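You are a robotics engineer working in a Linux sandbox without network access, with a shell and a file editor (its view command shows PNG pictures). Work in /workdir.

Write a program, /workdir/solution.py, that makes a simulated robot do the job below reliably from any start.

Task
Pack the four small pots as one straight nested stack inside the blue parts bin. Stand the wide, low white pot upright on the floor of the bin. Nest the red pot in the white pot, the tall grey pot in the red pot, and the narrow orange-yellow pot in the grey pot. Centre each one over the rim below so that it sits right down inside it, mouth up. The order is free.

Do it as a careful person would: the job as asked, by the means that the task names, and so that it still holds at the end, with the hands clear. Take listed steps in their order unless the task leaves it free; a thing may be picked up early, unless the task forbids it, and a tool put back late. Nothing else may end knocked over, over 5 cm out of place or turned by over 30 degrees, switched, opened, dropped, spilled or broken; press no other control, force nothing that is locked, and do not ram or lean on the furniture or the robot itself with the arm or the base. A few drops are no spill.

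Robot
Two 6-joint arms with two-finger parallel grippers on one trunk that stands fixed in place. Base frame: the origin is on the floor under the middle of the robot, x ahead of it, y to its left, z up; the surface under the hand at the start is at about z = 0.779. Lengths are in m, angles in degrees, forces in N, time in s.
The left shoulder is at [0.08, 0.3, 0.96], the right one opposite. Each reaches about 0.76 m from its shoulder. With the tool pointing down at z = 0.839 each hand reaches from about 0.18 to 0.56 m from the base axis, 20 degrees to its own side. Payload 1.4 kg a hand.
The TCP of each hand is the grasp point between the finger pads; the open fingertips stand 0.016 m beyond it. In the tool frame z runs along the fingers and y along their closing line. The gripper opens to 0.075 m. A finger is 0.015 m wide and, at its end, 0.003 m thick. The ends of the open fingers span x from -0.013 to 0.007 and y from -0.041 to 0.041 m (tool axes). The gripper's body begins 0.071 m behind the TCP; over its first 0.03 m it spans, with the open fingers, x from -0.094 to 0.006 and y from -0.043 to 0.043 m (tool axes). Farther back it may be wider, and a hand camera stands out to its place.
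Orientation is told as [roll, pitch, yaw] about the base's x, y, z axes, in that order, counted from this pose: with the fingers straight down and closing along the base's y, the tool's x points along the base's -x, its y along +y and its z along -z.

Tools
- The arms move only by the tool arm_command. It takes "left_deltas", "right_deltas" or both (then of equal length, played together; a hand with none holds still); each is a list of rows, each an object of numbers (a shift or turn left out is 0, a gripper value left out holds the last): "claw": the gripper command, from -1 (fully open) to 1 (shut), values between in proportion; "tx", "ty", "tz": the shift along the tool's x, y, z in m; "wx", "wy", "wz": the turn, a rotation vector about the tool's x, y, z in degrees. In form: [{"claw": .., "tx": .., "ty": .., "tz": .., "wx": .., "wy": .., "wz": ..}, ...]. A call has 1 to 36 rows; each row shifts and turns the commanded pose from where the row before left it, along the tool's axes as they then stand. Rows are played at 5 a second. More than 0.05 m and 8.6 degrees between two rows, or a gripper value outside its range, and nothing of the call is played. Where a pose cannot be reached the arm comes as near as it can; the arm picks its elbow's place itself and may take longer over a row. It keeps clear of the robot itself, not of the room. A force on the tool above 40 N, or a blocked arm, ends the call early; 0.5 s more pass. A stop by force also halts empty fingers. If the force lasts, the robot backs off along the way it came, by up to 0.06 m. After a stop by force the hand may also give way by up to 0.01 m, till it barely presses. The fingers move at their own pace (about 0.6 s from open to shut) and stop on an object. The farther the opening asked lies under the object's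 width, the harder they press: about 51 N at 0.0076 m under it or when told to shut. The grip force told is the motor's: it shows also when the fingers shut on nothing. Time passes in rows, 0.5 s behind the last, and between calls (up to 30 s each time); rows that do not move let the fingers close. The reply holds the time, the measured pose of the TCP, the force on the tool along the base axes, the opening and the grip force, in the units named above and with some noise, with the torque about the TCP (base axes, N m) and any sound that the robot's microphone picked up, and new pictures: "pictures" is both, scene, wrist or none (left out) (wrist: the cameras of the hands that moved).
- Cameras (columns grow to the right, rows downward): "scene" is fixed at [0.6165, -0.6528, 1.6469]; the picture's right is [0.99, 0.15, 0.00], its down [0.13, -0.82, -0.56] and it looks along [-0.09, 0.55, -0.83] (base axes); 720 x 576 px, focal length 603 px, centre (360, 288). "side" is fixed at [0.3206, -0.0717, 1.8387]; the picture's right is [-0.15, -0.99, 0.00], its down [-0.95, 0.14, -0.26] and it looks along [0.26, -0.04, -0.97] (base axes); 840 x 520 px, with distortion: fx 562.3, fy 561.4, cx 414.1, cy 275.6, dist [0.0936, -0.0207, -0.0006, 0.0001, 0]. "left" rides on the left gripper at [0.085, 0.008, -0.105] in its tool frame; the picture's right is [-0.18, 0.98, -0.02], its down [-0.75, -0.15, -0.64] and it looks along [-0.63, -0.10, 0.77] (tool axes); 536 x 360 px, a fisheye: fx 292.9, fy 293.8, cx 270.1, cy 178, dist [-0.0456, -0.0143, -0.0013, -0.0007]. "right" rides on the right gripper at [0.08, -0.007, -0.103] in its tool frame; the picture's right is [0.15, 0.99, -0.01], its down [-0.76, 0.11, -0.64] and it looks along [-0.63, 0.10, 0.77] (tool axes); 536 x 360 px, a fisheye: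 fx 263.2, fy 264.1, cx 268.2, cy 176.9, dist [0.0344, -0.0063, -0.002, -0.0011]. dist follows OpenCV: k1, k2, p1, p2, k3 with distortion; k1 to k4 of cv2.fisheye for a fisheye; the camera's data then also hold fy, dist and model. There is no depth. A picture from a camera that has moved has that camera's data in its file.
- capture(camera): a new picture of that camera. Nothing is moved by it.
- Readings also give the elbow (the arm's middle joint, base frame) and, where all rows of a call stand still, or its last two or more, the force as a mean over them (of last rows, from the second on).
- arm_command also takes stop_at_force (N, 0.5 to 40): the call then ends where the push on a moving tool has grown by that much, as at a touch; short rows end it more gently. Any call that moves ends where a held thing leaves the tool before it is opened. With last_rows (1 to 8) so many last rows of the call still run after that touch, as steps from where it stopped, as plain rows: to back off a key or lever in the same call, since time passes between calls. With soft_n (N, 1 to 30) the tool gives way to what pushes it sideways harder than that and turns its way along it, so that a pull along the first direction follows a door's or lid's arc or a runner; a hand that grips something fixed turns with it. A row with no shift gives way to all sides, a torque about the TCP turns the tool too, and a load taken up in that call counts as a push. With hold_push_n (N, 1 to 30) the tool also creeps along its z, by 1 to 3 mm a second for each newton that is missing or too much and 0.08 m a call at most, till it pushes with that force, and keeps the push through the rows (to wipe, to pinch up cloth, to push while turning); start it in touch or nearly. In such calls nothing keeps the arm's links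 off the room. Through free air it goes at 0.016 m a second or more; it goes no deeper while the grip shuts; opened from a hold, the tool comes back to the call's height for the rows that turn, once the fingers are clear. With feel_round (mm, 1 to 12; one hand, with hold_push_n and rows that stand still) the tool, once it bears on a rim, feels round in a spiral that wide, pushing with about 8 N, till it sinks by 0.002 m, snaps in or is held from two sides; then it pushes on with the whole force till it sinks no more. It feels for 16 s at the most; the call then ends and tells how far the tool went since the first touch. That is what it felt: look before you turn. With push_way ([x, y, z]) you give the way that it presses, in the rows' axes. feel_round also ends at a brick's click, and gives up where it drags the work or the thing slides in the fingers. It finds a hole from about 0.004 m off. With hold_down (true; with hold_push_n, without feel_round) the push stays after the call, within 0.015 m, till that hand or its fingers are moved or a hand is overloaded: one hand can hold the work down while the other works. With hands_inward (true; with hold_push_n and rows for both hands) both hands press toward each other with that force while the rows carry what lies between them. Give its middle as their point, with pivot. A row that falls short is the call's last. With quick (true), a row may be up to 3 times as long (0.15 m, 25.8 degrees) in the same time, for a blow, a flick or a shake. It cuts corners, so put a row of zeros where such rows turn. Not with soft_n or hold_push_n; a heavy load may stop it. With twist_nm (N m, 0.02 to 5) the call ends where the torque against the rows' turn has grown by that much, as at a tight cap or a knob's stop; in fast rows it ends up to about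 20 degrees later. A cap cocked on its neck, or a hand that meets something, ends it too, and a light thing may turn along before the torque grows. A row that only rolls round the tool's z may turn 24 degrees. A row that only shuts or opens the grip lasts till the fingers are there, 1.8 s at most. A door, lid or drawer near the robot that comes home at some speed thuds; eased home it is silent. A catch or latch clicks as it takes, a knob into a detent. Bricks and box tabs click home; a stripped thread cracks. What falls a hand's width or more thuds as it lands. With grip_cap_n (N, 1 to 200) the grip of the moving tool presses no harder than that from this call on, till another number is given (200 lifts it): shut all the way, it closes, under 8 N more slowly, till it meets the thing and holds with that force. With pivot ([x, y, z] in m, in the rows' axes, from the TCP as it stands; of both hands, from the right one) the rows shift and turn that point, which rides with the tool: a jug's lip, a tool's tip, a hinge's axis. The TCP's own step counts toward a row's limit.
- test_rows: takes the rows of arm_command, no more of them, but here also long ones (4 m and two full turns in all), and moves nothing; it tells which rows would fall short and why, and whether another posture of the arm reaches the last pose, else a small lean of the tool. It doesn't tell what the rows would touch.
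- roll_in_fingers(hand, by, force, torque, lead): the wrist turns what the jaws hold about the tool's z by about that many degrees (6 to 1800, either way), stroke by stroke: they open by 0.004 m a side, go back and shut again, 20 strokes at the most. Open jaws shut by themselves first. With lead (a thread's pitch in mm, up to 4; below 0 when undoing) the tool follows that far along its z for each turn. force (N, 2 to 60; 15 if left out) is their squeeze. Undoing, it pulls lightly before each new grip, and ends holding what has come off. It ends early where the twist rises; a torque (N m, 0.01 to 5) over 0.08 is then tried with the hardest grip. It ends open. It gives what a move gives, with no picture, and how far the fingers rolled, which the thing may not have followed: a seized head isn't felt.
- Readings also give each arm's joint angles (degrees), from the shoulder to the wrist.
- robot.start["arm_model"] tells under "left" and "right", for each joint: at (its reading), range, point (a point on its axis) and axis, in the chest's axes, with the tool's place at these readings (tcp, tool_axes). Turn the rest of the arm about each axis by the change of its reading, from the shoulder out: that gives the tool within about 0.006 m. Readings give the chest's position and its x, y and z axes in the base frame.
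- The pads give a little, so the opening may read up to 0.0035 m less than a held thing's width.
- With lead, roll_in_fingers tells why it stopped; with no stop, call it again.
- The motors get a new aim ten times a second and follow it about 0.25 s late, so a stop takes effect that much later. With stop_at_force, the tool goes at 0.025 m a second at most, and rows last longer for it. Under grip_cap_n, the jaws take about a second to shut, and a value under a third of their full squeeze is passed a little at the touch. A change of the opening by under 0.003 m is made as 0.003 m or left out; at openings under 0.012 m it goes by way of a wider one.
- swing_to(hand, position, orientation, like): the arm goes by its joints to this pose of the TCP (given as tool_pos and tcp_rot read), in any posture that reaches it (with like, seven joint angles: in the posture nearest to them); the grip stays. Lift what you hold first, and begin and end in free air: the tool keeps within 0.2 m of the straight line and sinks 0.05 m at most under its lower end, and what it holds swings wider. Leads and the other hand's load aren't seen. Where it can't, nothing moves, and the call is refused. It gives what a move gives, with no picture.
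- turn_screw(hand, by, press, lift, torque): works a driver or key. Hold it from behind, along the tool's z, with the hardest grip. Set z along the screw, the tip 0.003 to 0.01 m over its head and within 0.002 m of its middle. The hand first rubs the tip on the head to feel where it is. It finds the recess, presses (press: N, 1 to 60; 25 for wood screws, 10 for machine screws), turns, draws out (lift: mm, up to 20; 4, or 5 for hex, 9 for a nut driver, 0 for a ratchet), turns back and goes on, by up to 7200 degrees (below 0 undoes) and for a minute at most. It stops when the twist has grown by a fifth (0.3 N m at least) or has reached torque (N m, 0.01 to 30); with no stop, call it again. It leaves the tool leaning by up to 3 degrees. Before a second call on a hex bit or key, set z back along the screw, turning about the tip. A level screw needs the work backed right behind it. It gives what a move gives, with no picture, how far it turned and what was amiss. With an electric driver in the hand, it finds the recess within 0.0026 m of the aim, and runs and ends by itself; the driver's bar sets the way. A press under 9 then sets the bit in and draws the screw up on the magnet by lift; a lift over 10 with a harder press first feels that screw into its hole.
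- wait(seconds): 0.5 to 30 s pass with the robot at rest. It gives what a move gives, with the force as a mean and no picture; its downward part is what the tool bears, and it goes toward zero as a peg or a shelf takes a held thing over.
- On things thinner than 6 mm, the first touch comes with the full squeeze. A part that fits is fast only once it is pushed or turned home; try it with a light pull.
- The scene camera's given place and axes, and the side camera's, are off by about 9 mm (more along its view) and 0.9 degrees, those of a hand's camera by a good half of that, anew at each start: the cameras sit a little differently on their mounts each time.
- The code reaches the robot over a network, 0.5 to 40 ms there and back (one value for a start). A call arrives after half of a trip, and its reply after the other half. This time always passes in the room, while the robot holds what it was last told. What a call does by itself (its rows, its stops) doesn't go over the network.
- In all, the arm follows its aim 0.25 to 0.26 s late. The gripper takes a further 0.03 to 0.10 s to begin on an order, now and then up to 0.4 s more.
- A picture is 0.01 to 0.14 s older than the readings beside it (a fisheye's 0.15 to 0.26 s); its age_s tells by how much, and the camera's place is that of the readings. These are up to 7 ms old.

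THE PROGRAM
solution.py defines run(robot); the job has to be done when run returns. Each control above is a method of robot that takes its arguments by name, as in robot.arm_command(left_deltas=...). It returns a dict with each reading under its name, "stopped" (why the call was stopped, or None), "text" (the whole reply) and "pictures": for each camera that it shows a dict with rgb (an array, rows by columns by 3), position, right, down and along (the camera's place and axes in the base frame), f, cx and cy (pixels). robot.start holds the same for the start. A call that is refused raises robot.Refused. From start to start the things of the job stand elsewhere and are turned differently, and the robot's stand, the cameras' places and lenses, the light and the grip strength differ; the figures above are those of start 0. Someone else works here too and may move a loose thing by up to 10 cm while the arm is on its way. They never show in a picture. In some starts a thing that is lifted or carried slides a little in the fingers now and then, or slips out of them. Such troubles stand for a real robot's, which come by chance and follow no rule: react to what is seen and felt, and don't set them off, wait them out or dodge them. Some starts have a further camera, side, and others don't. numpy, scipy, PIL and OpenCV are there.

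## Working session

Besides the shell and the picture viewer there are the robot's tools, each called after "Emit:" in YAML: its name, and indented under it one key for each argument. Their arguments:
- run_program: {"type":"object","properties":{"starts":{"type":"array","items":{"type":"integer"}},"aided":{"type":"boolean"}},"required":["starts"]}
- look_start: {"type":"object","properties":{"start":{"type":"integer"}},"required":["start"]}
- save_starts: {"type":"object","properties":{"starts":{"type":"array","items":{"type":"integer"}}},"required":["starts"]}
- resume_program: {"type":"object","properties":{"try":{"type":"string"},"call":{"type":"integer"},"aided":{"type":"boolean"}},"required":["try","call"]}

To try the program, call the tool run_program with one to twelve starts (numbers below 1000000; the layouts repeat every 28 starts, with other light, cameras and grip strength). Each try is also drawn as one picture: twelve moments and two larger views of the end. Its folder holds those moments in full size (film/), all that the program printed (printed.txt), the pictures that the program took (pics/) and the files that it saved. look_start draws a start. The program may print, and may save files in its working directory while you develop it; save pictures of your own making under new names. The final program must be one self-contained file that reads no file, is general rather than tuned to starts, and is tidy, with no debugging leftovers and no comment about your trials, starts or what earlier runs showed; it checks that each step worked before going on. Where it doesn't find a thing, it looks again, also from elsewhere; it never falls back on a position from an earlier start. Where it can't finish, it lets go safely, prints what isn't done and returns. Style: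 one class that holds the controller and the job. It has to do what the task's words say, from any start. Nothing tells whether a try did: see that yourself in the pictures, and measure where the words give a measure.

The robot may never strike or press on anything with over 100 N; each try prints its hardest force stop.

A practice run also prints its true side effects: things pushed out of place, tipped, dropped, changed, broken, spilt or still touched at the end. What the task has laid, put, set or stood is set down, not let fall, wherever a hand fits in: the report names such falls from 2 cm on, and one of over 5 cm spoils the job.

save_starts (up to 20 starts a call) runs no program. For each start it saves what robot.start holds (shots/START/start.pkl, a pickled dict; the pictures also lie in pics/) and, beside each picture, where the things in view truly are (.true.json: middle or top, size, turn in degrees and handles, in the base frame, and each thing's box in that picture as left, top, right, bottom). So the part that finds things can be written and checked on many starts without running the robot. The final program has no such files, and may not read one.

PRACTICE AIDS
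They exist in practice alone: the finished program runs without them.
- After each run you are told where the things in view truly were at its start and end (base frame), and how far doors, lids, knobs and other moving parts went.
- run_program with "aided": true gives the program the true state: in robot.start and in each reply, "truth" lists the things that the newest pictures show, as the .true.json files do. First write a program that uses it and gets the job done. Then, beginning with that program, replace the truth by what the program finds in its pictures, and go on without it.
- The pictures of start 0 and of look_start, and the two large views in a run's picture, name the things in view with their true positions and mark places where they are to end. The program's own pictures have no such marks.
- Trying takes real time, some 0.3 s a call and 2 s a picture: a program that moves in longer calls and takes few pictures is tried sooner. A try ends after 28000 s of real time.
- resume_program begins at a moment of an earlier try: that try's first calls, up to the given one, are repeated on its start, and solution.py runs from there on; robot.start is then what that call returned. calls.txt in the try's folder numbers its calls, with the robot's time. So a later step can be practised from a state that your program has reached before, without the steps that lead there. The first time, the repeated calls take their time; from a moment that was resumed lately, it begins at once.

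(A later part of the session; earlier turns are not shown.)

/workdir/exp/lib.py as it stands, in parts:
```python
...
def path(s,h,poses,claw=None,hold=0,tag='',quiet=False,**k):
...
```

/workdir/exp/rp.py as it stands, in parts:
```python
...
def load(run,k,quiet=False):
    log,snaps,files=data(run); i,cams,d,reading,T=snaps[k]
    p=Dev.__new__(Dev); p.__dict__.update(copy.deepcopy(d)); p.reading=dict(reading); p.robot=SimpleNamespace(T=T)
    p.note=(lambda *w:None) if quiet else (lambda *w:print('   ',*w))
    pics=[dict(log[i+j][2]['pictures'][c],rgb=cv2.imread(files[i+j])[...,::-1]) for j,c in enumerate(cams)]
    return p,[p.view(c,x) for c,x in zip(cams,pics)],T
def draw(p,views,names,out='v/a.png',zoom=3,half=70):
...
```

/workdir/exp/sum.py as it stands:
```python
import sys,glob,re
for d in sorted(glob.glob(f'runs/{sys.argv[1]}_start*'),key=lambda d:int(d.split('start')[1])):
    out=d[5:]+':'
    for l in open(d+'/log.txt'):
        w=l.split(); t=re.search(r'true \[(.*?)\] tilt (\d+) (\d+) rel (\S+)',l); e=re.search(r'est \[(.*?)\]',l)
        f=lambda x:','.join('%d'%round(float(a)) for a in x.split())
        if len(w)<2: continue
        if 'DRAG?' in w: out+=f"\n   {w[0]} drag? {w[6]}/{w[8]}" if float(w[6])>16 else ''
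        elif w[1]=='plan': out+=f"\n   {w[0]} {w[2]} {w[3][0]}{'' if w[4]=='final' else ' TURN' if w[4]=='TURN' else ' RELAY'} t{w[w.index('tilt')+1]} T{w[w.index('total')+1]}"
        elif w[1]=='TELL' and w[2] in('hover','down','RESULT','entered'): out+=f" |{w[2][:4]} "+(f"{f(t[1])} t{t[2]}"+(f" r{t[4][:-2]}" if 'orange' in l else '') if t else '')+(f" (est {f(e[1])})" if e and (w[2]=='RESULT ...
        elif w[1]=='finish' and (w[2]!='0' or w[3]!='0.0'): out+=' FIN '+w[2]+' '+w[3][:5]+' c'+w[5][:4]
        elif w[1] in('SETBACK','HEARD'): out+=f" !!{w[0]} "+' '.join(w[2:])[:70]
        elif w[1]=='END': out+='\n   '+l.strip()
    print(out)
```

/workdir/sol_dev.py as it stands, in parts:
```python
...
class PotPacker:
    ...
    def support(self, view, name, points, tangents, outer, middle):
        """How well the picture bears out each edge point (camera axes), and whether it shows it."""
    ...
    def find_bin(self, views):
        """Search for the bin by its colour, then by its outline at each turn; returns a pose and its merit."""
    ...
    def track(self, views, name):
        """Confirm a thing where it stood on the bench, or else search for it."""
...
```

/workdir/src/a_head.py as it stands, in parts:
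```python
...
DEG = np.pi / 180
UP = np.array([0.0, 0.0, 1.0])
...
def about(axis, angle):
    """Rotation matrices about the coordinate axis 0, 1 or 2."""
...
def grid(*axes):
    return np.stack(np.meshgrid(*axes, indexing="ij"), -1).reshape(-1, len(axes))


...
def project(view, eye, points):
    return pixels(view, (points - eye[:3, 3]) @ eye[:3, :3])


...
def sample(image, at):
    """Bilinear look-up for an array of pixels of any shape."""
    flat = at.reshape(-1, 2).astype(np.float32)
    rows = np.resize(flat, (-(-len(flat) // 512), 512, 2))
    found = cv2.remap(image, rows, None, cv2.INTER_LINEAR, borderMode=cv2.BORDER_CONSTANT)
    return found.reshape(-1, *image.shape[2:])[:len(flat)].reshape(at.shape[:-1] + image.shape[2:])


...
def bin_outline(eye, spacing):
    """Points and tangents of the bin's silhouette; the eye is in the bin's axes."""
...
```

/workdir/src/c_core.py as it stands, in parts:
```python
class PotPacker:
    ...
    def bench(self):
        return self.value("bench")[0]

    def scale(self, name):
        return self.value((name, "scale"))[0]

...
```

```bash
cd /workdir && python3 exp/sum.py 022 | grep -v "white\|red [lr]" | cut -c1-250; grep -h "TELL band" runs/022*/log.txt | cut -c1-150
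```

```text
022_start24:
   #301 grey r t69 T4.0 |hove 2,-3,74 t1 |ente 8,-2,69 t2 |hove -1,-6,76 t1 |ente 5,-2,70 t2 |hove -1,-6,77 t1 |ente 5,-3,70 t2 |hove -1,-4,79 t1 |ente -1,-2,50 t1 |down 0,0,23 t1 |RESU 0,0,23 t1 (est 0,1,24)
   #394 drag? 19.9/5.5 |RESU 0,0,23 t1 (est 0,2,24)
   #415 drag? 108.2/6.3 !!#418 the orange pot is no longer where it was |RESU 0,0,23 t1 (est 0,2,24)
   #430 orange l t72 T5.8 |hove 2,0,117 t2 r14 |ente 2,1,91 t3 r14 |down 0,1,47 t1 r14 |RESU -1,1,40 t1 r14 (est 0,3,41)
   #465 orange r TURN t48 T2.4 |down 2,2,39 t5 r13 |RESU 1,1,39 t1 r13 (est 0,2,40)
   #487 orange r TURN t53 T2.7 |down 0,1,39 t1 r13 |RESU 0,1,39 t1 r13 (est 0,3,39)
   #507 orange r TURN t48 T2.7 |down 0,1,40 t1 r14 |RESU 1,1,40 t1 r14 (est 0,3,40)
   #527 orange r TURN t48 T2.6 |down 0,1,44 t1 r-2 |RESU 0,0,21 t1 r-2 (est 0,2,23)
   #549 END cpu 267 pics 237 clock 907
022_start26:
   #108 grey r t69 T3.7 |hove 0,1,75 t0 |ente -1,1,50 t1 |down 0,0,24 t0 |RESU 1,0,24 t0 (est 1,0,28)
   #151 drag? 26.6/5.7 |RESU 1,0,24 t0 (est 1,0,24)
   #172 orange l t75 T8.0 |hove 1,0,116 t1 r14 |ente 1,2,89 t1 r14 |down 1,1,43 t1 r14 |RESU 1,0,39 t1 r14 (est 2,1,39)
   #211 orange r TURN t37 T1.2 |down 0,0,39 t0 r13 |RESU 0,0,39 t0 r13 (est 2,0,38)
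   #232 orange r TURN t37 T1.2 |down 0,0,38 t0 r12 |RESU 0,0,38 t0 r12 (est 2,0,37)
   #250 orange r TURN t37 T1.2 |down 0,0,38 t0 r12 |RESU 1,0,38 t0 r12 (est 1,0,35)
   #274 orange r TURN t37 T1.1 |down 0,0,40 t1 r-4 |RESU 0,0,20 t0 r-1 (est 1,0,24)
   #294 END cpu 125 pics 129 clock 450
022_start89:
   #101 grey r t69 T3.4 |hove 1,-3,69 t1 |ente 1,-2,49 t1 |down 0,0,24 t1 |RESU 0,1,24 t1 (est 1,0,24)
   #150 orange l t53 T2.2 |hove -3,-1,114 t1 r13 |ente -3,0,93 t1 r13 |down -1,1,45 t1 r12 |RESU -1,1,38 t1 r11 (est 0,1,36)
   #181 orange l TURN t48 T2.1 !!#194 the fingers missed the orange pot |RESU -1,1,37 t3 r11 (est -1,2,32)
   #201 orange l TURN t53 T2.9 |down -1,0,39 t2 r5 |RESU 0,0,20 t3 r2 (est 0,1,26)
   #222 END cpu 67 pics 100 clock 313
022_start90:
   #94 grey l t53 T1.9 |hove -2,1,73 t1 |ente -1,1,53 t1 |down 0,0,25 t0 |RESU 1,0,24 t0 (est 0,0,23)
   #143 orange l t37 T0.6 |hove -1,-1,116 t0 r9 |ente -1,-2,93 t0 r9 |down -1,0,45 t0 r9 |RESU 0,0,20 t1 r2 (est 1,0,21)
   #178 END cpu 62 pics 86 clock 244
022_start91:
   #99 grey l t37 T0.8 |hove -2,1,77 t0 |ente -3,-1,53 t1 |down 0,1,24 t0 |RESU 0,1,24 t0 (est 0,0,24)
   #138 orange l t30 T0.4 |hove 0,-1,117 t1 r14 |ente -1,-1,95 t1 r14 |down -1,0,48 t1 r14 |RESU 0,0,20 t1 r0 (est -1,0,23)
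   #171 END cpu 88 pics 81 clock 268
022_start92:
   #129 grey l t69 T5.0 |hove -1,0,78 t0 |ente -1,0,52 t0 |down 0,-1,24 t1 |RESU 0,0,24 t1 (est 0,0,27)
   #173 orange r t53 T2.1 |hove -1,-3,116 t1 r14 |ente 0,-2,91 t2 r14 |down 0,0,46 t1 r14 |RESU 1,0,39 t0 r13 (est 1,0,39)
   #210 orange r TURN t30 T0.8 |down 2,1,42 t7 r13 |RESU 2,0,39 t2 r13 (est 2,0,37)
   #230 orange r TURN t30 T0.8 |down 1,-1,41 t1 r13 |RESU 1,-1,38 t2 r13 (est 2,0,36)
   #250 orange r TURN t30 T0.8 |down 1,0,42 t1 r13 |RESU 1,0,39 t1 r13 (est 2,0,38)
   #269 orange r TURN t30 T0.8 |down 1,0,38 t1 r-3 |RESU 1,0,20 t2 r-2 (est 2,0,24)
   #287 END cpu 151 pics 123 clock 453
022_start93:
   #78 grey r t43 T1.0 !!#94 stopped in row 4 (right hand): the held thing left the tool; the comma |RESU 0,0,4 t0 (est 0,0,4)
   #106 grey r t43 T0.8 !!#120 stopped in row 8 (right hand): the held thing left the tool; the comma |RESU 0,0,4 t0 (est 0,0,4)
   #132 grey r t37 T1.4 |hove 0,-1,79 t1 |ente -1,0,52 t0 |down -1,0,25 t0 |RESU -1,-1,25 t0 (est 0,0,27)
   #175 orange r t57 T3.0 |hove -2,-2,116 t1 r-14 |ente 0,-1,96 t1 r-14 |down -1,-1,49 t0 r-13 |RESU -1,-1,39 t1 r-13 (est 1,0,33)
   #210 orange r TURN t30 T0.6 |down -1,0,45 t3 r-12 |RESU 0,1,21 t2 r-1 (est 0,0,22)
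   #231 END cpu 146 pics 104 clock 371
022_start94:
   #103 grey r RELAY t61 T7.3 |hove -154,-251,20 t1 |down -153,-250,-7 t1 |RESU 0,0,4 t0 (est 0,0,4)
   #133 grey l t30 T0.5 |hove 0,2,77 t1 |ente -1,1,54 t0 |down 0,1,25 t1 |RESU -1,1,24 t1 (est 0,1,27)
   #171 orange l t48 T1.5 |hove 0,0,117 t1 r-17 |ente -1,0,94 t1 r-17 |down 0,1,47 t0 r-18 |RESU 0,1,41 t1 r-17 (est 1,2,40)
   #208 orange l TURN t30 T0.8 |down 0,0,41 t0 r-18 |RESU 1,0,41 t0 r-17 (est 0,2,38)
   #230 orange l TURN t30 T0.7 |down 1,0,41 t1 r-17 |RESU 1,0,41 t1 r-17 (est 0,1,38)
   #250 orange l TURN t30 T0.7 |down 0,0,41 t1 r-17 |RESU 1,0,41 t1 r-17 (est 0,1,39)
   #270 orange l TURN t30 T0.7 |down -1,0,38 t2 r2 |RESU 0,0,20 t1 r2 (est 0,0,25)
   #290 END cpu 154 pics 128 clock 443
022_start95:
   #97 grey r t57 T2.0 |hove 0,2,75 t1 |ente -1,1,52 t1 |down 0,0,24 t1 |RESU 0,0,24 t1 (est 0,0,24)
   #137 orange l t53 T1.8 |hove 1,2,116 t2 r14 |ente 1,2,92 t2 r14 |down -1,0,50 t2 r14 |RESU 0,0,20 t0 r3 (est 0,0,24)
   #173 END cpu 56 pics 83 clock 247
022_start98:
   #83 grey r t43 T0.9 |hove 0,0,71 t1 |ente -1,-1,50 t1 |down 0,0,24 t0 |RESU 0,0,23 t0 (est 1,-1,22)
   #132 orange r t65 T3.7 |hove -2,1,116 t1 r-13 |ente -2,0,93 t1 r-13 |down -1,0,45 t1 r-13 |RESU -1,0,39 t0 r-13 (est 0,0,37)
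   #166 orange l TURN t43 T1.4 |down 0,0,39 t1 r-13 |RESU 0,0,39 t1 r-13 (est 1,0,37)
   #186 orange l TURN t43 T1.4 !!#196 the fingers missed the orange pot |RESU 2,-1,39 t2 r-12 (est 1,-1,36)
   #203 orange r TURN t43 T1.7 |down 2,-1,43 t4 r-9 |RESU 0,0,21 t3 r-1 (est 1,-1,21)
   #223 END cpu 67 pics 100 clock 322
022_start99:
   #86 grey r RELAY t69 T10.6 |hove -143,-125,20 t0 |down -144,-125,-8 t1 |RESU 0,0,4 t0 (est 0,0,4)
   #117 grey l t65 T3.3 |hove 1,4,73 t1 |ente 0,2,53 t1 |down 1,0,24 t1 |RESU 0,0,24 t1 (est 1,0,24)
   #158 orange l t69 T3.4 |hove 2,2,117 t1 r14 |ente 0,3,91 t1 r14 |down 0,1,46 t1 r14 |RESU 0,1,39 t0 r14 (est 2,0,40)
   #190 orange l TURN t65 T5.7 |down 0,1,41 t1 r13 |RESU 0,0,39 t1 r12 (est 2,0,38)
   #210 orange l TURN t65 T5.5 |down 1,0,41 t2 r13 |RESU 1,0,39 t1 r12 (est 2,0,38)
   #229 orange l TURN t65 T5.5 |down 0,0,39 t1 r13 |RESU 1,1,39 t1 r13 (est 2,1,37)
   #251 orange l TURN t65 T5.2 |down 0,0,39 t0 r-3 |RESU 0,0,20 t2 r-2 (est 1,0,23)
   #270 END cpu 71 pics 123 clock 370
022_start104:
   #101 grey r RELAY t48 T9.6 |hove -168,-98,17 t1 |down -170,-95,-7 t2 |RESU 0,0,4 t0 (est 0,0,4)
   #130 grey l t69 T4.3 |hove -11,5,70 t1 |ente 1,-1,33 t3 |down 0,-1,23 t1 |RESU 0,-1,23 t1 (est 1,0,22)
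   #181 orange l t72 T4.9 |hove 1,0,114 t1 r-13 |ente 1,0,93 t1 r-13 |down 0,-1,48 t1 r-13 |RESU 0,0,39 t1 r-13 (est 2,-1,39)
   #215 orange l TURN t69 T7.4 !!#228 the fingers missed the orange pot |RESU 0,0,20 t1 r2 (est 1,0,24)
   #235 END cpu 69 pics 113 clock 324
#225 TELL band orange est [ 1.5 -0.7 38.5] true [ 0.  0. 21.] tilt 1 1 rel 2.0 grey [0.735, 0.043, 0.871] F [-7.5, 2.7, -0.6] w 0.0694 q [-18.  61.  4
#228 TELL band orange est [ 1.5 -0.7 38.5] true [ 0.  0. 20.] tilt 1 1 rel 2.0 grey [0.733, 0.043, 0.871] F [-1.7, 0.4, -2.4] w 0.0461 q [-18.  61.  4
#476 TELL band orange est [ 0.1  2.3 41.1] true [ 1.  1. 39.] tilt 4 3 rel 14.0 grey [0.586, -0.001, 0.873] F [1.7, 1.5, 0.8] w 0.0614 q [29. 40. 69. 
#496 TELL band orange est [ 0.3  2.4 40.3] true [ 1.  1. 38.] tilt 1 2 rel 13.0 grey [0.586, 0.0, 0.873] F [1.4, 1.4, 2.3] w 0.0612 q [30. 39. 73. 15.
#516 TELL band orange est [ 0.1  2.7 39.6] true [ 1.  1. 39.] tilt 1 2 rel 13.0 grey [0.585, -0.001, 0.872] F [4.9, 2.5, 2.1] w 0.0617 q [30. 42. 65. 
#538 TELL band orange est [ 0.2  2.7 40.5] true [ 0.  1. 40.] tilt 1 1 rel 14.0 grey [0.584, -0.001, 0.872] F [2.8, 1.7, -0.2] w 0.0617 q [29. 41. 65.
#221 TELL band orange est [ 1.8  0.9 38.7] true [ 1.  0. 39.] tilt 1 1 rel 14.0 grey [0.566, -0.161, 0.873] F [3.4, 1.6, -0.7] w 0.0648 q [17. 36. 70.
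#239 TELL band orange est [ 1.7  0.4 38.1] true [ 0.  0. 39.] tilt 0 1 rel 13.0 grey [0.566, -0.161, 0.872] F [5.6, 2.2, 2.4] w 0.0651 q [17. 35. 71. 
#263 TELL band orange est [ 1.6  0.4 36.9] true [ 0.  0. 38.] tilt 0 0 rel 12.0 grey [0.566, -0.162, 0.872] F [1.3, 0.5, 1.4] w 0.0651 q [17. 35. 71. 
#282 TELL band orange est [ 1.   0.3 35.1] true [ 1.  0. 38.] tilt 0 0 rel 12.0 grey [0.565, -0.162, 0.872] F [1.0, 0.8, -0.7] w 0.0651 q [17. 35. 72.
#194 TELL band orange est [ 0.4  1.4 35.1] true [-1.  1. 37.] tilt 3 4 rel 11.0 grey [0.624, 0.103, 0.857] F [-1.9, 0.7, 0.6] w 0.0461 q [-17.  48.  6
#210 TELL band orange est [-0.6  1.7 32.3] true [ 0.  0. 36.] tilt 4 3 rel 7.0 grey [0.62, 0.102, 0.857] F [1.3, -1.2, 1.5] w 0.0619 q [-22.  41.  76.
#218 TELL band orange est [ 1.6  0.2 39.3] true [ 2. -1. 39.] tilt 3 3 rel 13.0 grey [0.517, -0.07, 0.855] F [-1.1, -0.2, 0.6] w 0.0616 q [27. 34. 74.
#239 TELL band orange est [ 2.5 -0.1 37.3] true [ 2.  0. 39.] tilt 2 2 rel 13.0 grey [0.51, -0.073, 0.855] F [0.3, 0.6, 0.1] w 0.0612 q [26. 35. 72. 4
#258 TELL band orange est [ 2.7  0.1 36.9] true [ 1.  0. 38.] tilt 2 2 rel 13.0 grey [0.51, -0.074, 0.855] F [1.1, 0.4, 1.2] w 0.0612 q [27. 35. 72. 4
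#276 TELL band orange est [ 2.5  0.2 38.1] true [ 1. -1. 39.] tilt 1 2 rel 13.0 grey [0.51, -0.075, 0.855] F [-0.5, -0.6, 0.4] w 0.0612 q [26. 34. 73.
#220 TELL band orange est [ 0.9  0.1 32.9] true [ 0. -1. 39.] tilt 1 1 rel -13.0 grey [0.51, -0.438, 0.875] F [-4.8, 1.5, -1.0] w 0.0619 q [-17.  22. 
#218 TELL band orange est [ 0.8  1.5 40.1] true [ 0.  0. 41.] tilt 0 1 rel -17.0 grey [0.559, 0.322, 0.863] F [1.0, -0.4, 1.6] w 0.0613 q [ 5. 30. 78.
#239 TELL band orange est [ 0.3  1.3 38.2] true [ 1. -1. 41.] tilt 1 1 rel -18.0 grey [0.555, 0.32, 0.862] F [-0.5, -0.6, 0.0] w 0.0614 q [ 4. 28. 80.
#259 TELL band orange est [ 0.6  0.9 38.2] true [ 1.  0. 41.] tilt 1 0 rel -17.0 grey [0.551, 0.319, 0.862] F [-1.2, -0.1, -0.4] w 0.0615 q [ 4. 27. 8
#279 TELL band orange est [ 0.5  0.7 38.6] true [ 1.  0. 41.] tilt 1 1 rel -17.0 grey [0.549, 0.318, 0.862] F [-2.2, 0.1, -0.2] w 0.0614 q [ 3. 26. 82
#175 TELL band orange est [ 0.6 -0.5 37.8] true [ 0.  0. 39.] tilt 1 0 rel -13.0 grey [0.557, 0.0, 0.856] F [0.0, 0.3, 1.3] w 0.0645 q [-30.  38.  73.
#196 TELL band orange est [ 0.8 -0.5 37.3] true [ 2. -1. 39.] tilt 2 3 rel -12.0 grey [0.572, -0.01, 0.855] F [-4.6, 3.7, -0.8] w 0.0454 q [-30.  36. 
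#212 TELL band orange est [ 1.5 -1.  35.8] true [ 2.  0. 38.] tilt 4 3 rel -10.0 grey [0.574, -0.009, 0.855] F [-3.4, -2.1, 0.0] w 0.0615 q [31. 45. 6
#199 TELL band orange est [ 2.1  0.4 38.9] true [ 1.  1. 39.] tilt 1 2 rel 14.0 grey [0.707, 0.054, 0.872] F [3.8, -1.0, 1.4] w 0.0617 q [-19.  56.  5
#218 TELL band orange est [ 2.1  0.3 37.5] true [ 1.  0. 39.] tilt 2 2 rel 12.0 grey [0.707, 0.055, 0.872] F [-0.4, 0.5, -0.6] w 0.0616 q [-19.  55.  
#240 TELL band orange est [ 2.4  0.  36.9] true [ 1.  0. 38.] tilt 1 2 rel 12.0 grey [0.705, 0.058, 0.872] F [-2.5, 1.2, 0.7] w 0.0617 q [-19.  55.  5
#258 TELL band orange est [ 1.7  0.8 37.1] true [ 1.  1. 38.] tilt 2 2 rel 13.0 grey [0.704, 0.059, 0.872] F [0.1, -0.8, 2.5] w 0.0617 q [-19.  54.  5
```

```bash
cd /workdir && python3 exp/sum.py 022 | grep "start\|white\|red [lr]" | cut -c1-330; awk -F'[# ]' '$2>=10 && $2<=75' runs/022_start24/log.txt | grep -v "settle" | cut -c1-200 | head -90
```

```text
022_start24:
   #9 white l t37 T3.7 !!#12 the white pot is no longer where it was
   #19 white l t37 T4.2 FIN 18 0.0 c3.22 |hove -11,12,133 t5 !!#42 the white pot has slid in the fingers |hove -57,262,24 t1 |down -59,262,-2 t1
   #54 white l t37 T3.8 FIN 18 0.0 c3.43 |hove 2,0,133 t5 !!#78 the white pot has slid in the fingers |hove -55,261,25 t0 |down -55,261,-2 t0
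   #91 white l t37 T4.0 FIN 18 0.0 c3.58 |hove 5,-3,135 t4 !!#113 the white pot has slid in the fingers |hove -55,263,28 t1 |down -57,263,-2 t1
   #125 white l t37 T4.1 FIN 18 0.0 c3.65 |hove 7,-2,132 t4 !!#147 the white pot has slid in the fingers |hove -56,261,28 t1 |down -57,261,-1 t1
   #159 white l t37 T4.2 FIN 18 0.0 c3.83 |hove 6,-2,138 t5 !!#183 the white pot has slid in the fingers |hove -60,263,24 t1 |down -60,260,-2 t0
   #196 white l t37 T4.2 FIN 18 0.0 c3.89 |hove 7,0,135 t2 !!#218 the white pot has slid in the fingers |hove -53,258,27 t1 |down -55,259,-2 t1
   #230 white l t37 T4.2 FIN 18 0.0 c4.11 |hove 15,-18,128 t13 |hove 11,-21,32 t8 |down 5,-20,11 t16 |RESU 6,-20,2 t0 (est -20,-17,3)
   #262 red r t37 T2.8 |hove 3,1,62 t0 |ente 3,1,33 t0 |down 0,1,4 t1 |RESU 0,0,4 t0 (est 0,0,5)
022_start26:
   #14 white l RELAY t37 T6.7 |hove 5,210,21 t1 |down 3,209,-1 t1
   #38 white r t31 T1.9 |hove 11,12,136 t1 |hove 14,8,28 t1 |down 17,5,4 t3 |RESU 16,5,2 t0 (est 15,6,4)
   #69 red r t37 T1.4 |hove 0,0,56 t1 |ente 0,-1,33 t1 |down 0,-1,5 t1 |RESU 0,0,4 t0 (est 0,0,4)
022_start89:
   #9 white l t37 T2.4 |hove -1,-19,138 t4 |hove 0,-18,34 t1 |down -2,-18,4 t1 |RESU -1,-18,4 t0 (est -1,-18,4)
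   #48 red l t43 T2.5 !!#51 the red pot is no longer where it was |RESU -1,-18,4 t0 (est -1,-17,4)
   #61 red r t69 T5.6 |hove -2,0,58 t1 |ente -4,-1,33 t1 |down 0,0,4 t1 |RESU 0,0,4 t0 (est -1,0,4)
022_start90:
   #9 white l t23 T0.5 |hove 11,-10,142 t1 |hove 11,-10,34 t1 |down 10,-10,7 t1 |RESU 10,-10,5 t0 (est 8,-10,6)
   #42 red l t48 T3.6 !!#45 the red pot is no longer where it was |RESU 10,-10,5 t0 (est 8,-10,6)
   #55 red l t48 T5.3 |hove -1,2,54 t1 |ente -1,2,31 t1 |down 0,0,4 t0 |RESU 0,0,4 t0 (est 0,0,4)
022_start91:
   #9 white l t31 T1.0 !!#15 the white pot is no longer where it was
   #23 white l t31 T1.3 |hove -17,-6,135 t1 |hove -16,-9,32 t2 |down -15,-7,7 t1 |RESU -15,-8,7 t0 (est -15,-8,7)
   #58 red l t37 T0.9 |hove -2,2,56 t1 |ente -3,1,31 t1 |down 0,0,4 t0 |RESU 0,0,4 t0 (est 0,0,4)
022_start92:
   #9 white r t31 T0.6 !!#14 the white pot is no longer where it was
   #22 white r t31 T0.8 !!#37 the right hand fell short !!#40 the right hand fell short |hove -96,251,19 t2 |down -95,254,4 t2
   #56 white r t31 T0.9 |hove 6,20,137 t0 |hove 6,20,26 t1 |down 10,20,8 t3 |RESU 9,20,6 t0 (est 15,26,9)
   #90 red r t43 T1.4 |hove 0,-1,55 t1 |ente -2,-1,31 t1 |down 2,-1,11 t1 |RESU 0,0,4 t0 (est 0,0,5)
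022_start93:
   #9 white r t31 T1.5 !!#26 stopped in row 11 (right hand): the held thing left the tool; the comm |RESU 11,3,1 t0 (est 10,2,3)
   #41 red r t30 T0.6 |hove -1,1,55 t1 |ente -1,1,31 t1 |down 0,0,5 t1 |RESU 0,0,4 t0 (est 0,0,4)
022_start94:
   #9 white l t23 T1.2 !!#20 stopped in row 5 (left hand): the held thing left the tool; the comman
   #32 white l t23 T1.4 |hove 17,6,140 t2 |hove 17,4,36 t3 |down 14,4,7 t2 |RESU 14,4,6 t0 (est 12,3,6)
   #64 red l t37 T1.2 |hove 0,0,60 t0 |ente -1,0,33 t0 |down 0,0,6 t1 |RESU 0,0,4 t0 (est 0,0,4)
022_start95:
   #9 white l t37 T1.0 |hove -14,-4,135 t1 |hove -17,-4,30 t2 |down -17,-4,4 t1 |RESU -16,-4,4 t0 (est -17,-4,4)
   #43 red r t43 T1.4 !!#46 the red pot is no longer where it was |RESU -16,-4,4 t0 (est -17,-3,4)
   #56 red r t48 T1.7 |hove -1,-2,57 t1 |ente 0,-2,32 t0 |down 0,1,6 t0 |RESU 0,0,3 t0 (est 0,0,4)
022_start98:
   #9 white l t67tip T12.2 |hove -31,5,136 t5 |hove -29,5,26 t2 |down -30,5,4 t1 |RESU -30,5,4 t0 (est -32,7,5)
   #45 red r t37 T0.7 |hove 1,2,55 t2 |ente -1,2,33 t2 |down -1,1,5 t1 |RESU 0,0,4 t0 (est 0,0,4)
022_start99:
   #9 white l t57 T8.3 FIN 18 0.0 c7.38 |hove -18,-11,137 t4 |hove -18,-12,37 t2 |down -22,-11,12 t16 |RESU -21,-9,2 t0 (est -20,-10,3)
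   #43 red l t57 T14.7 FIN 0 0.009 c5.69 |hove 1,-1,55 t1 |ente 1,-1,37 t2 |down 1,0,15 t2 |RESU 0,0,4 t0 (est 0,0,4)
022_start104:
   #9 white l t61 T18.6 FIN 32 0.009 c17.9 |hove -13,12,136 t9 |hove -15,10,64 t5 |down -16,17,32 t29 |RESU -13,-9,3 t0 (est -14,-8,5)
   #40 red r RELAY t37 T31.2 |hove -165,-101,22 t1 |down -167,-101,-3 t1 |RESU -13,-9,3 t0 (est -14,-7,5)
   #65 red l t65 T26.1 FIN 0 0.018 c21.5 |hove 1,0,54 t0 |ente -1,0,35 t1 |down -1,0,22 t1 |RESU 0,0,4 t0 (est 0,0,3)
#10 LOOK 1 ('left', 'scene') approach pick
#12 fit left white 0.2 142 0.97
#12 fit scene white -0.03 38 0.57
#12   chk white leX scX err [-70.1   8.    2.2] tilt 0.0/0
#12 SETBACK the white pot is no longer where it was
#16 LOOK 2 ('scene', 'left', 'right') survey step
#19 fit scene bin 0.36 154 1.0
#19 fit left bin 0.55 102 1.0
#19 fit right bin 0.42 94 0.9
#19   chk bin sc+ le+ ri+ err [31.9 -8.3  3.6] tilt 0.0/0
#19 fit scene red 0.85 84 1.0
#19 fit left red 0.73 59 1.0
#19 fit right red 0.79 86 1.0
#19   chk red sc+ le+ ri+ err [ 2.7 -5.8  2.7] tilt 0.0/0
#19 fit scene orange 0.76 66 1.0
#19 fit left orange 0.69 46 1.0
#19 fit right orange -0.04 19 0.44
#19   chk orange sc+ le+ ri. err [ 10.2 -12.6   2.9] tilt 0.0/0
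#19 fit scene grey 0.86 81 1.0
#19 fit left grey 0.22 33 0.66
#19 fit right grey 0.54 25 0.43
#19   chk grey sc+ leX ri+ err [  5.7 -10.4   3.5] tilt 0.0/0
#19 fit scene white 0.05 67 1.0
#19 fit left white 0.19 67 1.0
#19 fit right white -0.0 24 0.53
#19   chk white scX leX riX err [-68.1   8.1   3.8] tilt 0.0/0
#19 find white [0.    0.    1.    0.686 0.336 0.791] 1.078168833332449 0.597752474084873
#19 fit scene white 0.86 66 1.0
#19 fit left white 0.56 58 1.0
#19 fit right white 0.4 9 0.21
#19   chk white sc+ le+ ri. err [15.1 -7.3  2.9] tilt 0.0/0
#19 edge 3.9840077661716977 -3.5000000000000004 0.4244998681918553 deepest 0.4262168640046738
#19 spot [1.    0.667 0.   ] 3003.454386023482
#19 plan white left final tilt 37 side -1 tipx 0 gcost 0.2 pick 1.0 total 4.2 direct 4.2
#20 LOOK 3 ('left', 'scene') approach pick
#22 fit left white 0.87 134 0.87
#22 fit scene white 0.88 39 0.59
#22   chk white le+ sc+ err [11.6 -7.7  4.8] tilt 0.0/0
#25 LOOK 4 ('left',) approach pick
#26 fit left white 0.81 150 0.97
#26   chk white le+ err [11.8 -7.2  4.4] tilt 0.0/0
#31 LOOK 5 ('left', 'scene') watch pick
#33 fit left bin 0.61 87 0.67
#33 fit scene bin 0.36 154 1.0
#33   chk bin le+ sc+ err [27.1 -8.1  4.1] tilt 0.0/0
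#33 fit left white 0.73 127 0.81
#33 fit scene white 0.8 15 0.22
#33   chk white le+ sc+ err [10.7 -7.6  4.9] tilt 2.6/1
#33 TELL lifted white est [ 73.3 323.7  13.6] true [ 90. 323.  12.] tilt 1 0 rel 16.0 bin [0.578, 0.019, 0.847] F [5.0, 0.3, -2.4] w 0.0053 q [ 1. 56. 55. 35. 10. 24.]
#33 finish 18 0.0 cost 3.2259604738496606
#35 LOOK 6 ('left', 'scene') watch stand
#37 fit left bin 0.78 88 0.41
#37 fit scene bin 0.29 106 0.69
#37   chk bin le+ scX err [27.  -8.1  3.6] tilt 0.0/0
#37 fit left white 0.77 127 0.81
#37   chk white le+ sc. err [ 7.6 -5.3  4.2] tilt 5.0/5
#37 TELL hover white est [-30.4  14.8 134.1] true [-11.  12. 133.] tilt 5 0 rel -12.0 bin [0.578, 0.019, 0.847] F [1.9, -1.7, 0.0] w 0.0053 q [-36.  54.  34.  56. -19. -11.]
#40 LOOK 7 ('left', 'scene') watch stand
#42 fit left bin 0.41 150 0.57
#42 fit scene bin 0.38 114 0.74
#42   chk bin le+ sc+ err [27.3 -8.2  3.4] tilt 0.0/0
#42   chk white le. sc. err [ 6.6 -6.7  4.4] tilt 0.3/1
#42   chk white le. sc. err [ 6.6 -6.7  4.4] tilt 0.3/1
#42 SETBACK the white pot has slid in the fingers
#44 LOOK 8 ('left', 'scene') watch stand
#46 fit left bin 0.0 180 0.93
#46 fit scene bin 0.37 154 1.0
#46   chk bin leX sc+ err [27.5 -8.3  3.4] tilt 0.0/0
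#46 fit left white 0.81 127 0.81
#46   chk white le+ sc. err [10.6 -6.   2.4] tilt 0.3/1
#46 TELL hover white est [-73.9 264.4  23.6] true [-57. 262.  24.] tilt 1 0 rel -12.0 bin [0.578, 0.019, 0.847] F [0.2, -0.1, -1.1] w 0.0053 q [ -9.  25. 107.  14.  -3.  10.]
#47 TELL down white est [-76.1 264.2  -3.2] true [-59. 262.  -2.] tilt 1 0 rel -12.0 bin [0.578, 0.019, 0.847] F [-0.4, -0.3, 1.3] w 0.0053 q [ -9.  27. 110.   9.  -3.  10.]
#51 LOOK 9 ('scene', 'left', 'right') survey step
#54 fit scene bin 0.38 154 1.0
#54 fit left bin 0.52 102 1.0
#54 fit right bin 0.4 89 0.86
#54   chk bin sc+ le+ ri+ err [27.9 -8.6  3.5] tilt 0.0/0
#54 fit scene red 0.85 84 1.0
#54 fit left red 0.72 60 1.0
#54 fit right red 0.79 86 1.0
#54   chk red sc+ le+ ri+ err [ 0.2 -4.7  3.1] tilt 0.0/0
#54 fit scene orange 0.76 66 1.0
#54 fit left orange 0.69 46 1.0
#54 fit right orange -0.05 19 0.44
#54   chk orange sc+ le+ ri. err [  5.3 -11.5   2.7] tilt 0.0/0
#54 fit scene grey 0.86 81 1.0
#54 fit left grey 0.23 33 0.66
#54 fit right grey 0.55 25 0.43
#54   chk grey sc+ leX ri+ err [ 2.3 -8.5  3.6] tilt 0.0/0
#54 fit scene white 0.91 70 1.0
```

```bash
cd /workdir && export OMP_NUM_THREADS=1 && head -12 runs/022_start24/log.txt | cut -c1-200; python3 - <<'E'
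import sys; sys.path[:0]=['exp']
from rp import *
p,views,T=load('022_start24',0)
pose,m=p.find_bin(views); print(pose[:3,3],np.arctan2(pose[1,0],pose[0,0])/DEG,m,T['bin'])
p.track(views,'bin'); print(p.scale('bin'))
draw(p,views,['bin'],zoom=2,half=150)
E
```

```text
#6 LOOK 0 ('scene', 'left', 'right') survey step
#9 fit scene bin 0.28 146 1.0
#9 fit left bin 0.61 97 0.99
#9 fit right bin 0.7 102 0.99
#9   chk bin scX le+ ri+ err [ 42.1 -23.    1.7] tilt 0.0/0
#9 find red [ 0.     0.     1.     0.53  -0.186  0.789] 1.324314239482577 0.4970384303285671
#9 fit scene red 0.84 85 1.0
#9 fit left red 0.7 60 1.0
#9 fit right red 0.79 86 1.0
#9   chk red sc+ le+ ri+ err [  6.1 -17.5   1.6] tilt 0.0/0
#9 find orange [0.    0.    1.    0.821 0.138 0.79 ] 0.6868150982168468 0.49180272585785906
#9 fit scene orange 0.76 66 1.0
[0.62  0.02  0.779] 80.0 0.9004220016210176 {'name': 'parts bin', 'centre': [0.578, 0.019, 0.847], 'size': [0.148, 0.227, 0.119], 'yaw': -95.0, 'tilt': 0, 'foot_top_z': [0.787, 0.906]}
    fit scene bin 0.28 146 1.0
    fit left bin 0.61 97 0.99
    fit right bin 0.7 102 0.99
      chk bin scX le+ ri+ err [ 42.1 -23.    1.7] tilt 0.0/0
1.0271753994501924
```

View /workdir/v/a.png

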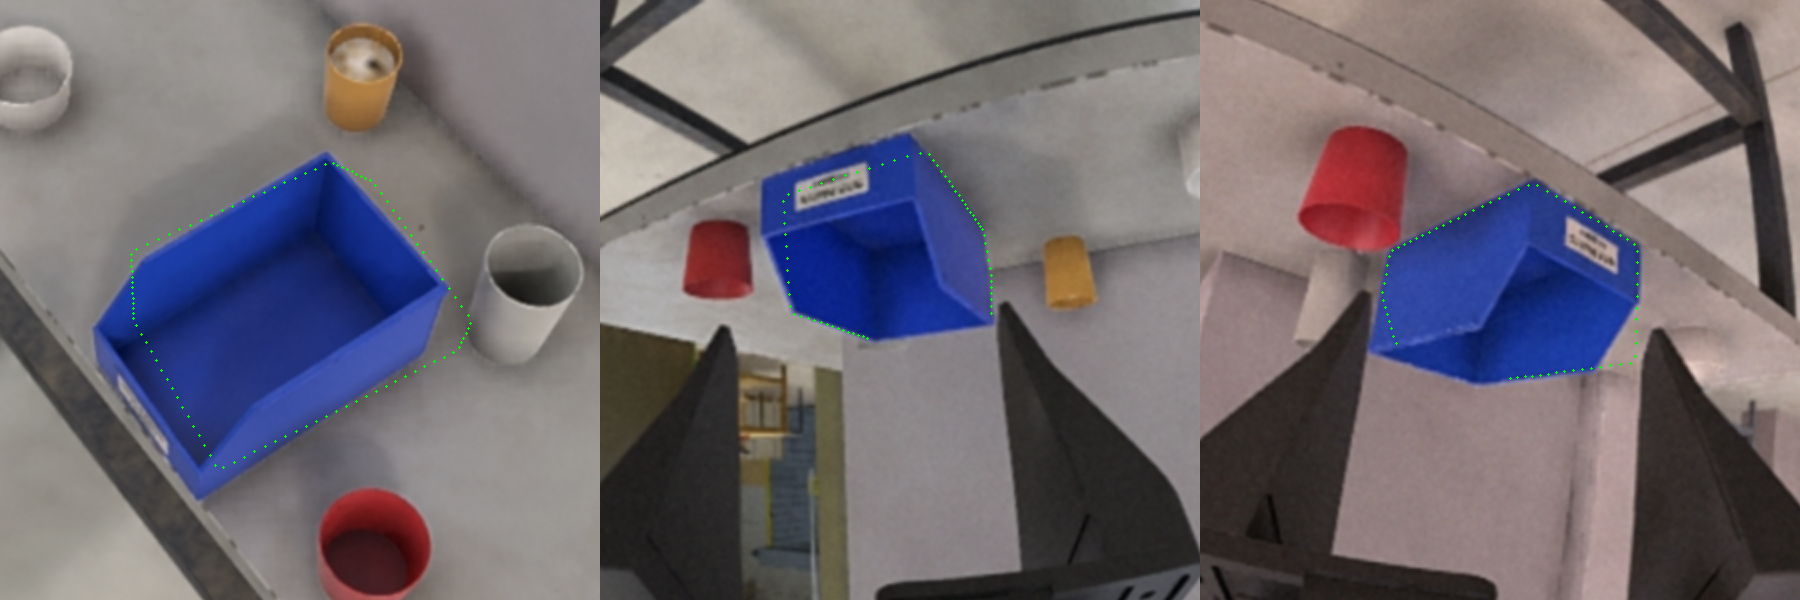

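```bash
cd /workdir && export OMP_NUM_THREADS=1 && cat > exp/b5.py <<'E'
import sys; sys.path[:0]=['exp']
from rp import *
out=[]
runs=[d[5:] for d in sorted(glob.glob('runs/0[12]*_start*')) if d[5:8] in('011','012','014','018','020','022')]
for run in runs[int(sys.argv[1])::2]:
    try: self,allv,T=load(run,0,True)
    except Exception as e: continue
    b=T.get('bin') or T['tote']
    for noside in(0,1):
        views=[v for v in allv if not(noside and v.name=='side')]
        if not noside and len(views)<4: continue
        spots = np.c_[grid(np.arange(0, 1.1, 0.01), np.arange(-1, 1, 0.01)), np.full(22000, self.bench())]
        blue = sum(sample(view.colour["bin"], project(view, self.eye(view), spots + 0.06 * UP)) for view in views)
        near = spots[ndimage.gaussian_filter(blue.reshape(110, 200), 6, mode="constant").argmax()]
        places = near + grid(*2 * [np.arange(-0.07, 0.071, 0.005)], [0]); M=[]
        for rot in about(2, np.arange(0, 360, 5) * DEG):
            for view in views:
                eye = self.eye(view)
                points, tangents, _, outer = bin_outline((eye[:3, 3] - near) @ rot, 0.015)
                middles = (places[:, None] + 0.05 * UP - eye[:3, 3]) @ eye[:3, :3]
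                merit, shown = self.support(view, "bin", middles + (points - 0.05 * UP) @ rot.T @ eye[:3, :3], tangents @ rot.T @ eye[:3, :3], outer, middles)
                M.append((merit * shown).mean(1).reshape(29, 29))
        out.append((run,noside,b['yaw'],(near-b['centre'])[:2],np.float32(M).reshape(72,-1,29,29)))
pickle.dump(out,open(f'/tmp/bm{sys.argv[1]}.pkl','wb'))
E
time (python3 exp/b5.py 0 & python3 exp/b5.py 1; wait); cat > exp/b6.py <<'E'
import sys; sys.path[:0]=['exp']
from rp import *
D=pickle.load(open('/tmp/bm0.pkl','rb'))+pickle.load(open('/tmp/bm1.pkl','rb'))
print('near err',np.sort([np.abs(d[3]).max() for d in D])[-8:])
for noside in(0,1):
  for w in(3,5,7,9,11,15):
    R=[]
    for run,ns,yaw,e,M in D:
        if ns!=noside: continue
        t=ndimage.maximum_filter(M,(1,1,w,w)).sum(1).max((1,2)); d=np.abs((np.arange(0,360,5)-yaw+180)%360-180)
        R.append((round(float(t[d<=8].max()/t[d>25].max()),2),run,int(d[t.argmax()])))
    R.sort(); print(noside,w,len(R),R[:5],np.median([r[0] for r in R]),max(r[2] for r in R))
E
python3 exp/b6.py
```

```text
Traceback (most recent call last):
  File "/workdir/exp/b5.py", line 23, in <module>
    out.append((run,noside,b['yaw'],(near-b['centre'])[:2],np.float32(M).reshape(72,-1,29,29)))
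                                          ~^^^^^^^^^^
KeyError: 'centre'
Traceback (most recent call last):
  File "/workdir/exp/b5.py", line 23, in <module>
    out.append((run,noside,b['yaw'],(near-b['centre'])[:2],np.float32(M).reshape(72,-1,29,29)))
                                          ~^^^^^^^^^^
KeyError: 'centre'

real	2m12.626s
user	3m44.300s
sys	0m0.727s
Traceback (most recent call last):
  File "/workdir/exp/b6.py", line 3, in <module>
    D=pickle.load(open('/tmp/bm0.pkl','rb'))+pickle.load(open('/tmp/bm1.pkl','rb'))
                  ~~~~^^^^^^^^^^^^^^^^^^^^^
FileNotFoundError: [Errno 2] No such file or directory: '/tmp/bm0.pkl'
```

```bash
cd /workdir && export OMP_NUM_THREADS=1 && python3 - <<'E'
import sys; sys.path[:0]=['exp']
from rp import *
print(load('022_start104',0,True)[2]['tote'])
E
sed -i "s/(near-b\['centre'\])/(near-[v for k,v in b.items() if k in('centre','top','top_centre')][0])/" exp/b5.py
```

```text
{'name': 'tote', 'top': [0.747, 0.054, 0.789], 'size': [0.132, 0.209], 'yaw': 20.0}
```

```bash
cd /workdir && export OMP_NUM_THREADS=1 && time (python3 exp/b5.py 0 & python3 exp/b5.py 1; wait); python3 exp/b6.py
```

```text
near err [0.032 0.034 0.034 0.038 0.038 0.04  0.044 0.044]
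0 3 59 [(1.04, '012_start22', 1), (1.05, '012_start17', 2), (1.05, '014_start17', 2), (1.06, '020_start100', 1), (1.07, '018_start63', 1)] 1.25 4
0 5 59 [(1.02, '014_start17', 3), (1.03, '012_start17', 3), (1.03, '012_start22', 1), (1.03, '018_start63', 1), (1.06, '020_start100', 1)] 1.29 3
0 7 59 [(1.05, '012_start22', 1), (1.05, '018_start63', 1), (1.09, '011_start35', 1), (1.12, '011_start9', 2), (1.12, '012_start9', 2)] 1.28 3
0 9 59 [(1.03, '018_start63', 1), (1.07, '011_start35', 1), (1.09, '012_start22', 1), (1.12, '020_start24', 0), (1.14, '014_start24', 0)] 1.27 3
0 11 59 [(1.04, '018_start63', 1), (1.09, '012_start22', 1), (1.09, '020_start108', 0), (1.11, '011_start35', 1), (1.11, '018_start24', 0)] 1.26 3
0 15 59 [(1.05, '018_start63', 1), (1.08, '020_start108', 0), (1.11, '018_start24', 0), (1.11, '020_start24', 0), (1.12, '014_start24', 0)] 1.27 3
1 3 71 [(0.88, '018_start24', 175), (0.91, '022_start24', 175), (0.93, '012_start22', 179), (0.93, '014_start24', 175), (0.93, '020_start24', 175)] 1.26 179
1 5 71 [(0.93, '022_start91', 91), (0.96, '012_start22', 179), (0.97, '011_start35', 179), (1.03, '011_start8', 0), (1.05, '014_start17', 3)] 1.29 179
1 7 71 [(0.97, '012_start22', 179), (1.02, '022_start91', 4), (1.04, '011_start8', 0), (1.05, '020_start84', 3), (1.06, '011_start35', 1)] 1.28 179
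1 9 71 [(0.97, '011_start8', 90), (0.98, '022_start91', 176), (1.02, '020_start24', 0), (1.04, '014_start24', 0), (1.04, '018_start24', 0)] 1.28 176
1 11 71 [(0.97, '011_start8', 90), (1.01, '018_start24', 0), (1.02, '020_start108', 0), (1.02, '020_start24', 5), (1.03, '022_start24', 5)] 1.28 90
1 15 71 [(0.97, '011_start8', 90), (1.02, '020_start108', 0), (1.02, '020_start24', 5), (1.03, '018_start24', 5), (1.03, '022_start24', 5)] 1.3 90
real	2m45.120s
user	5m21.850s
sys	0m0.835s
```

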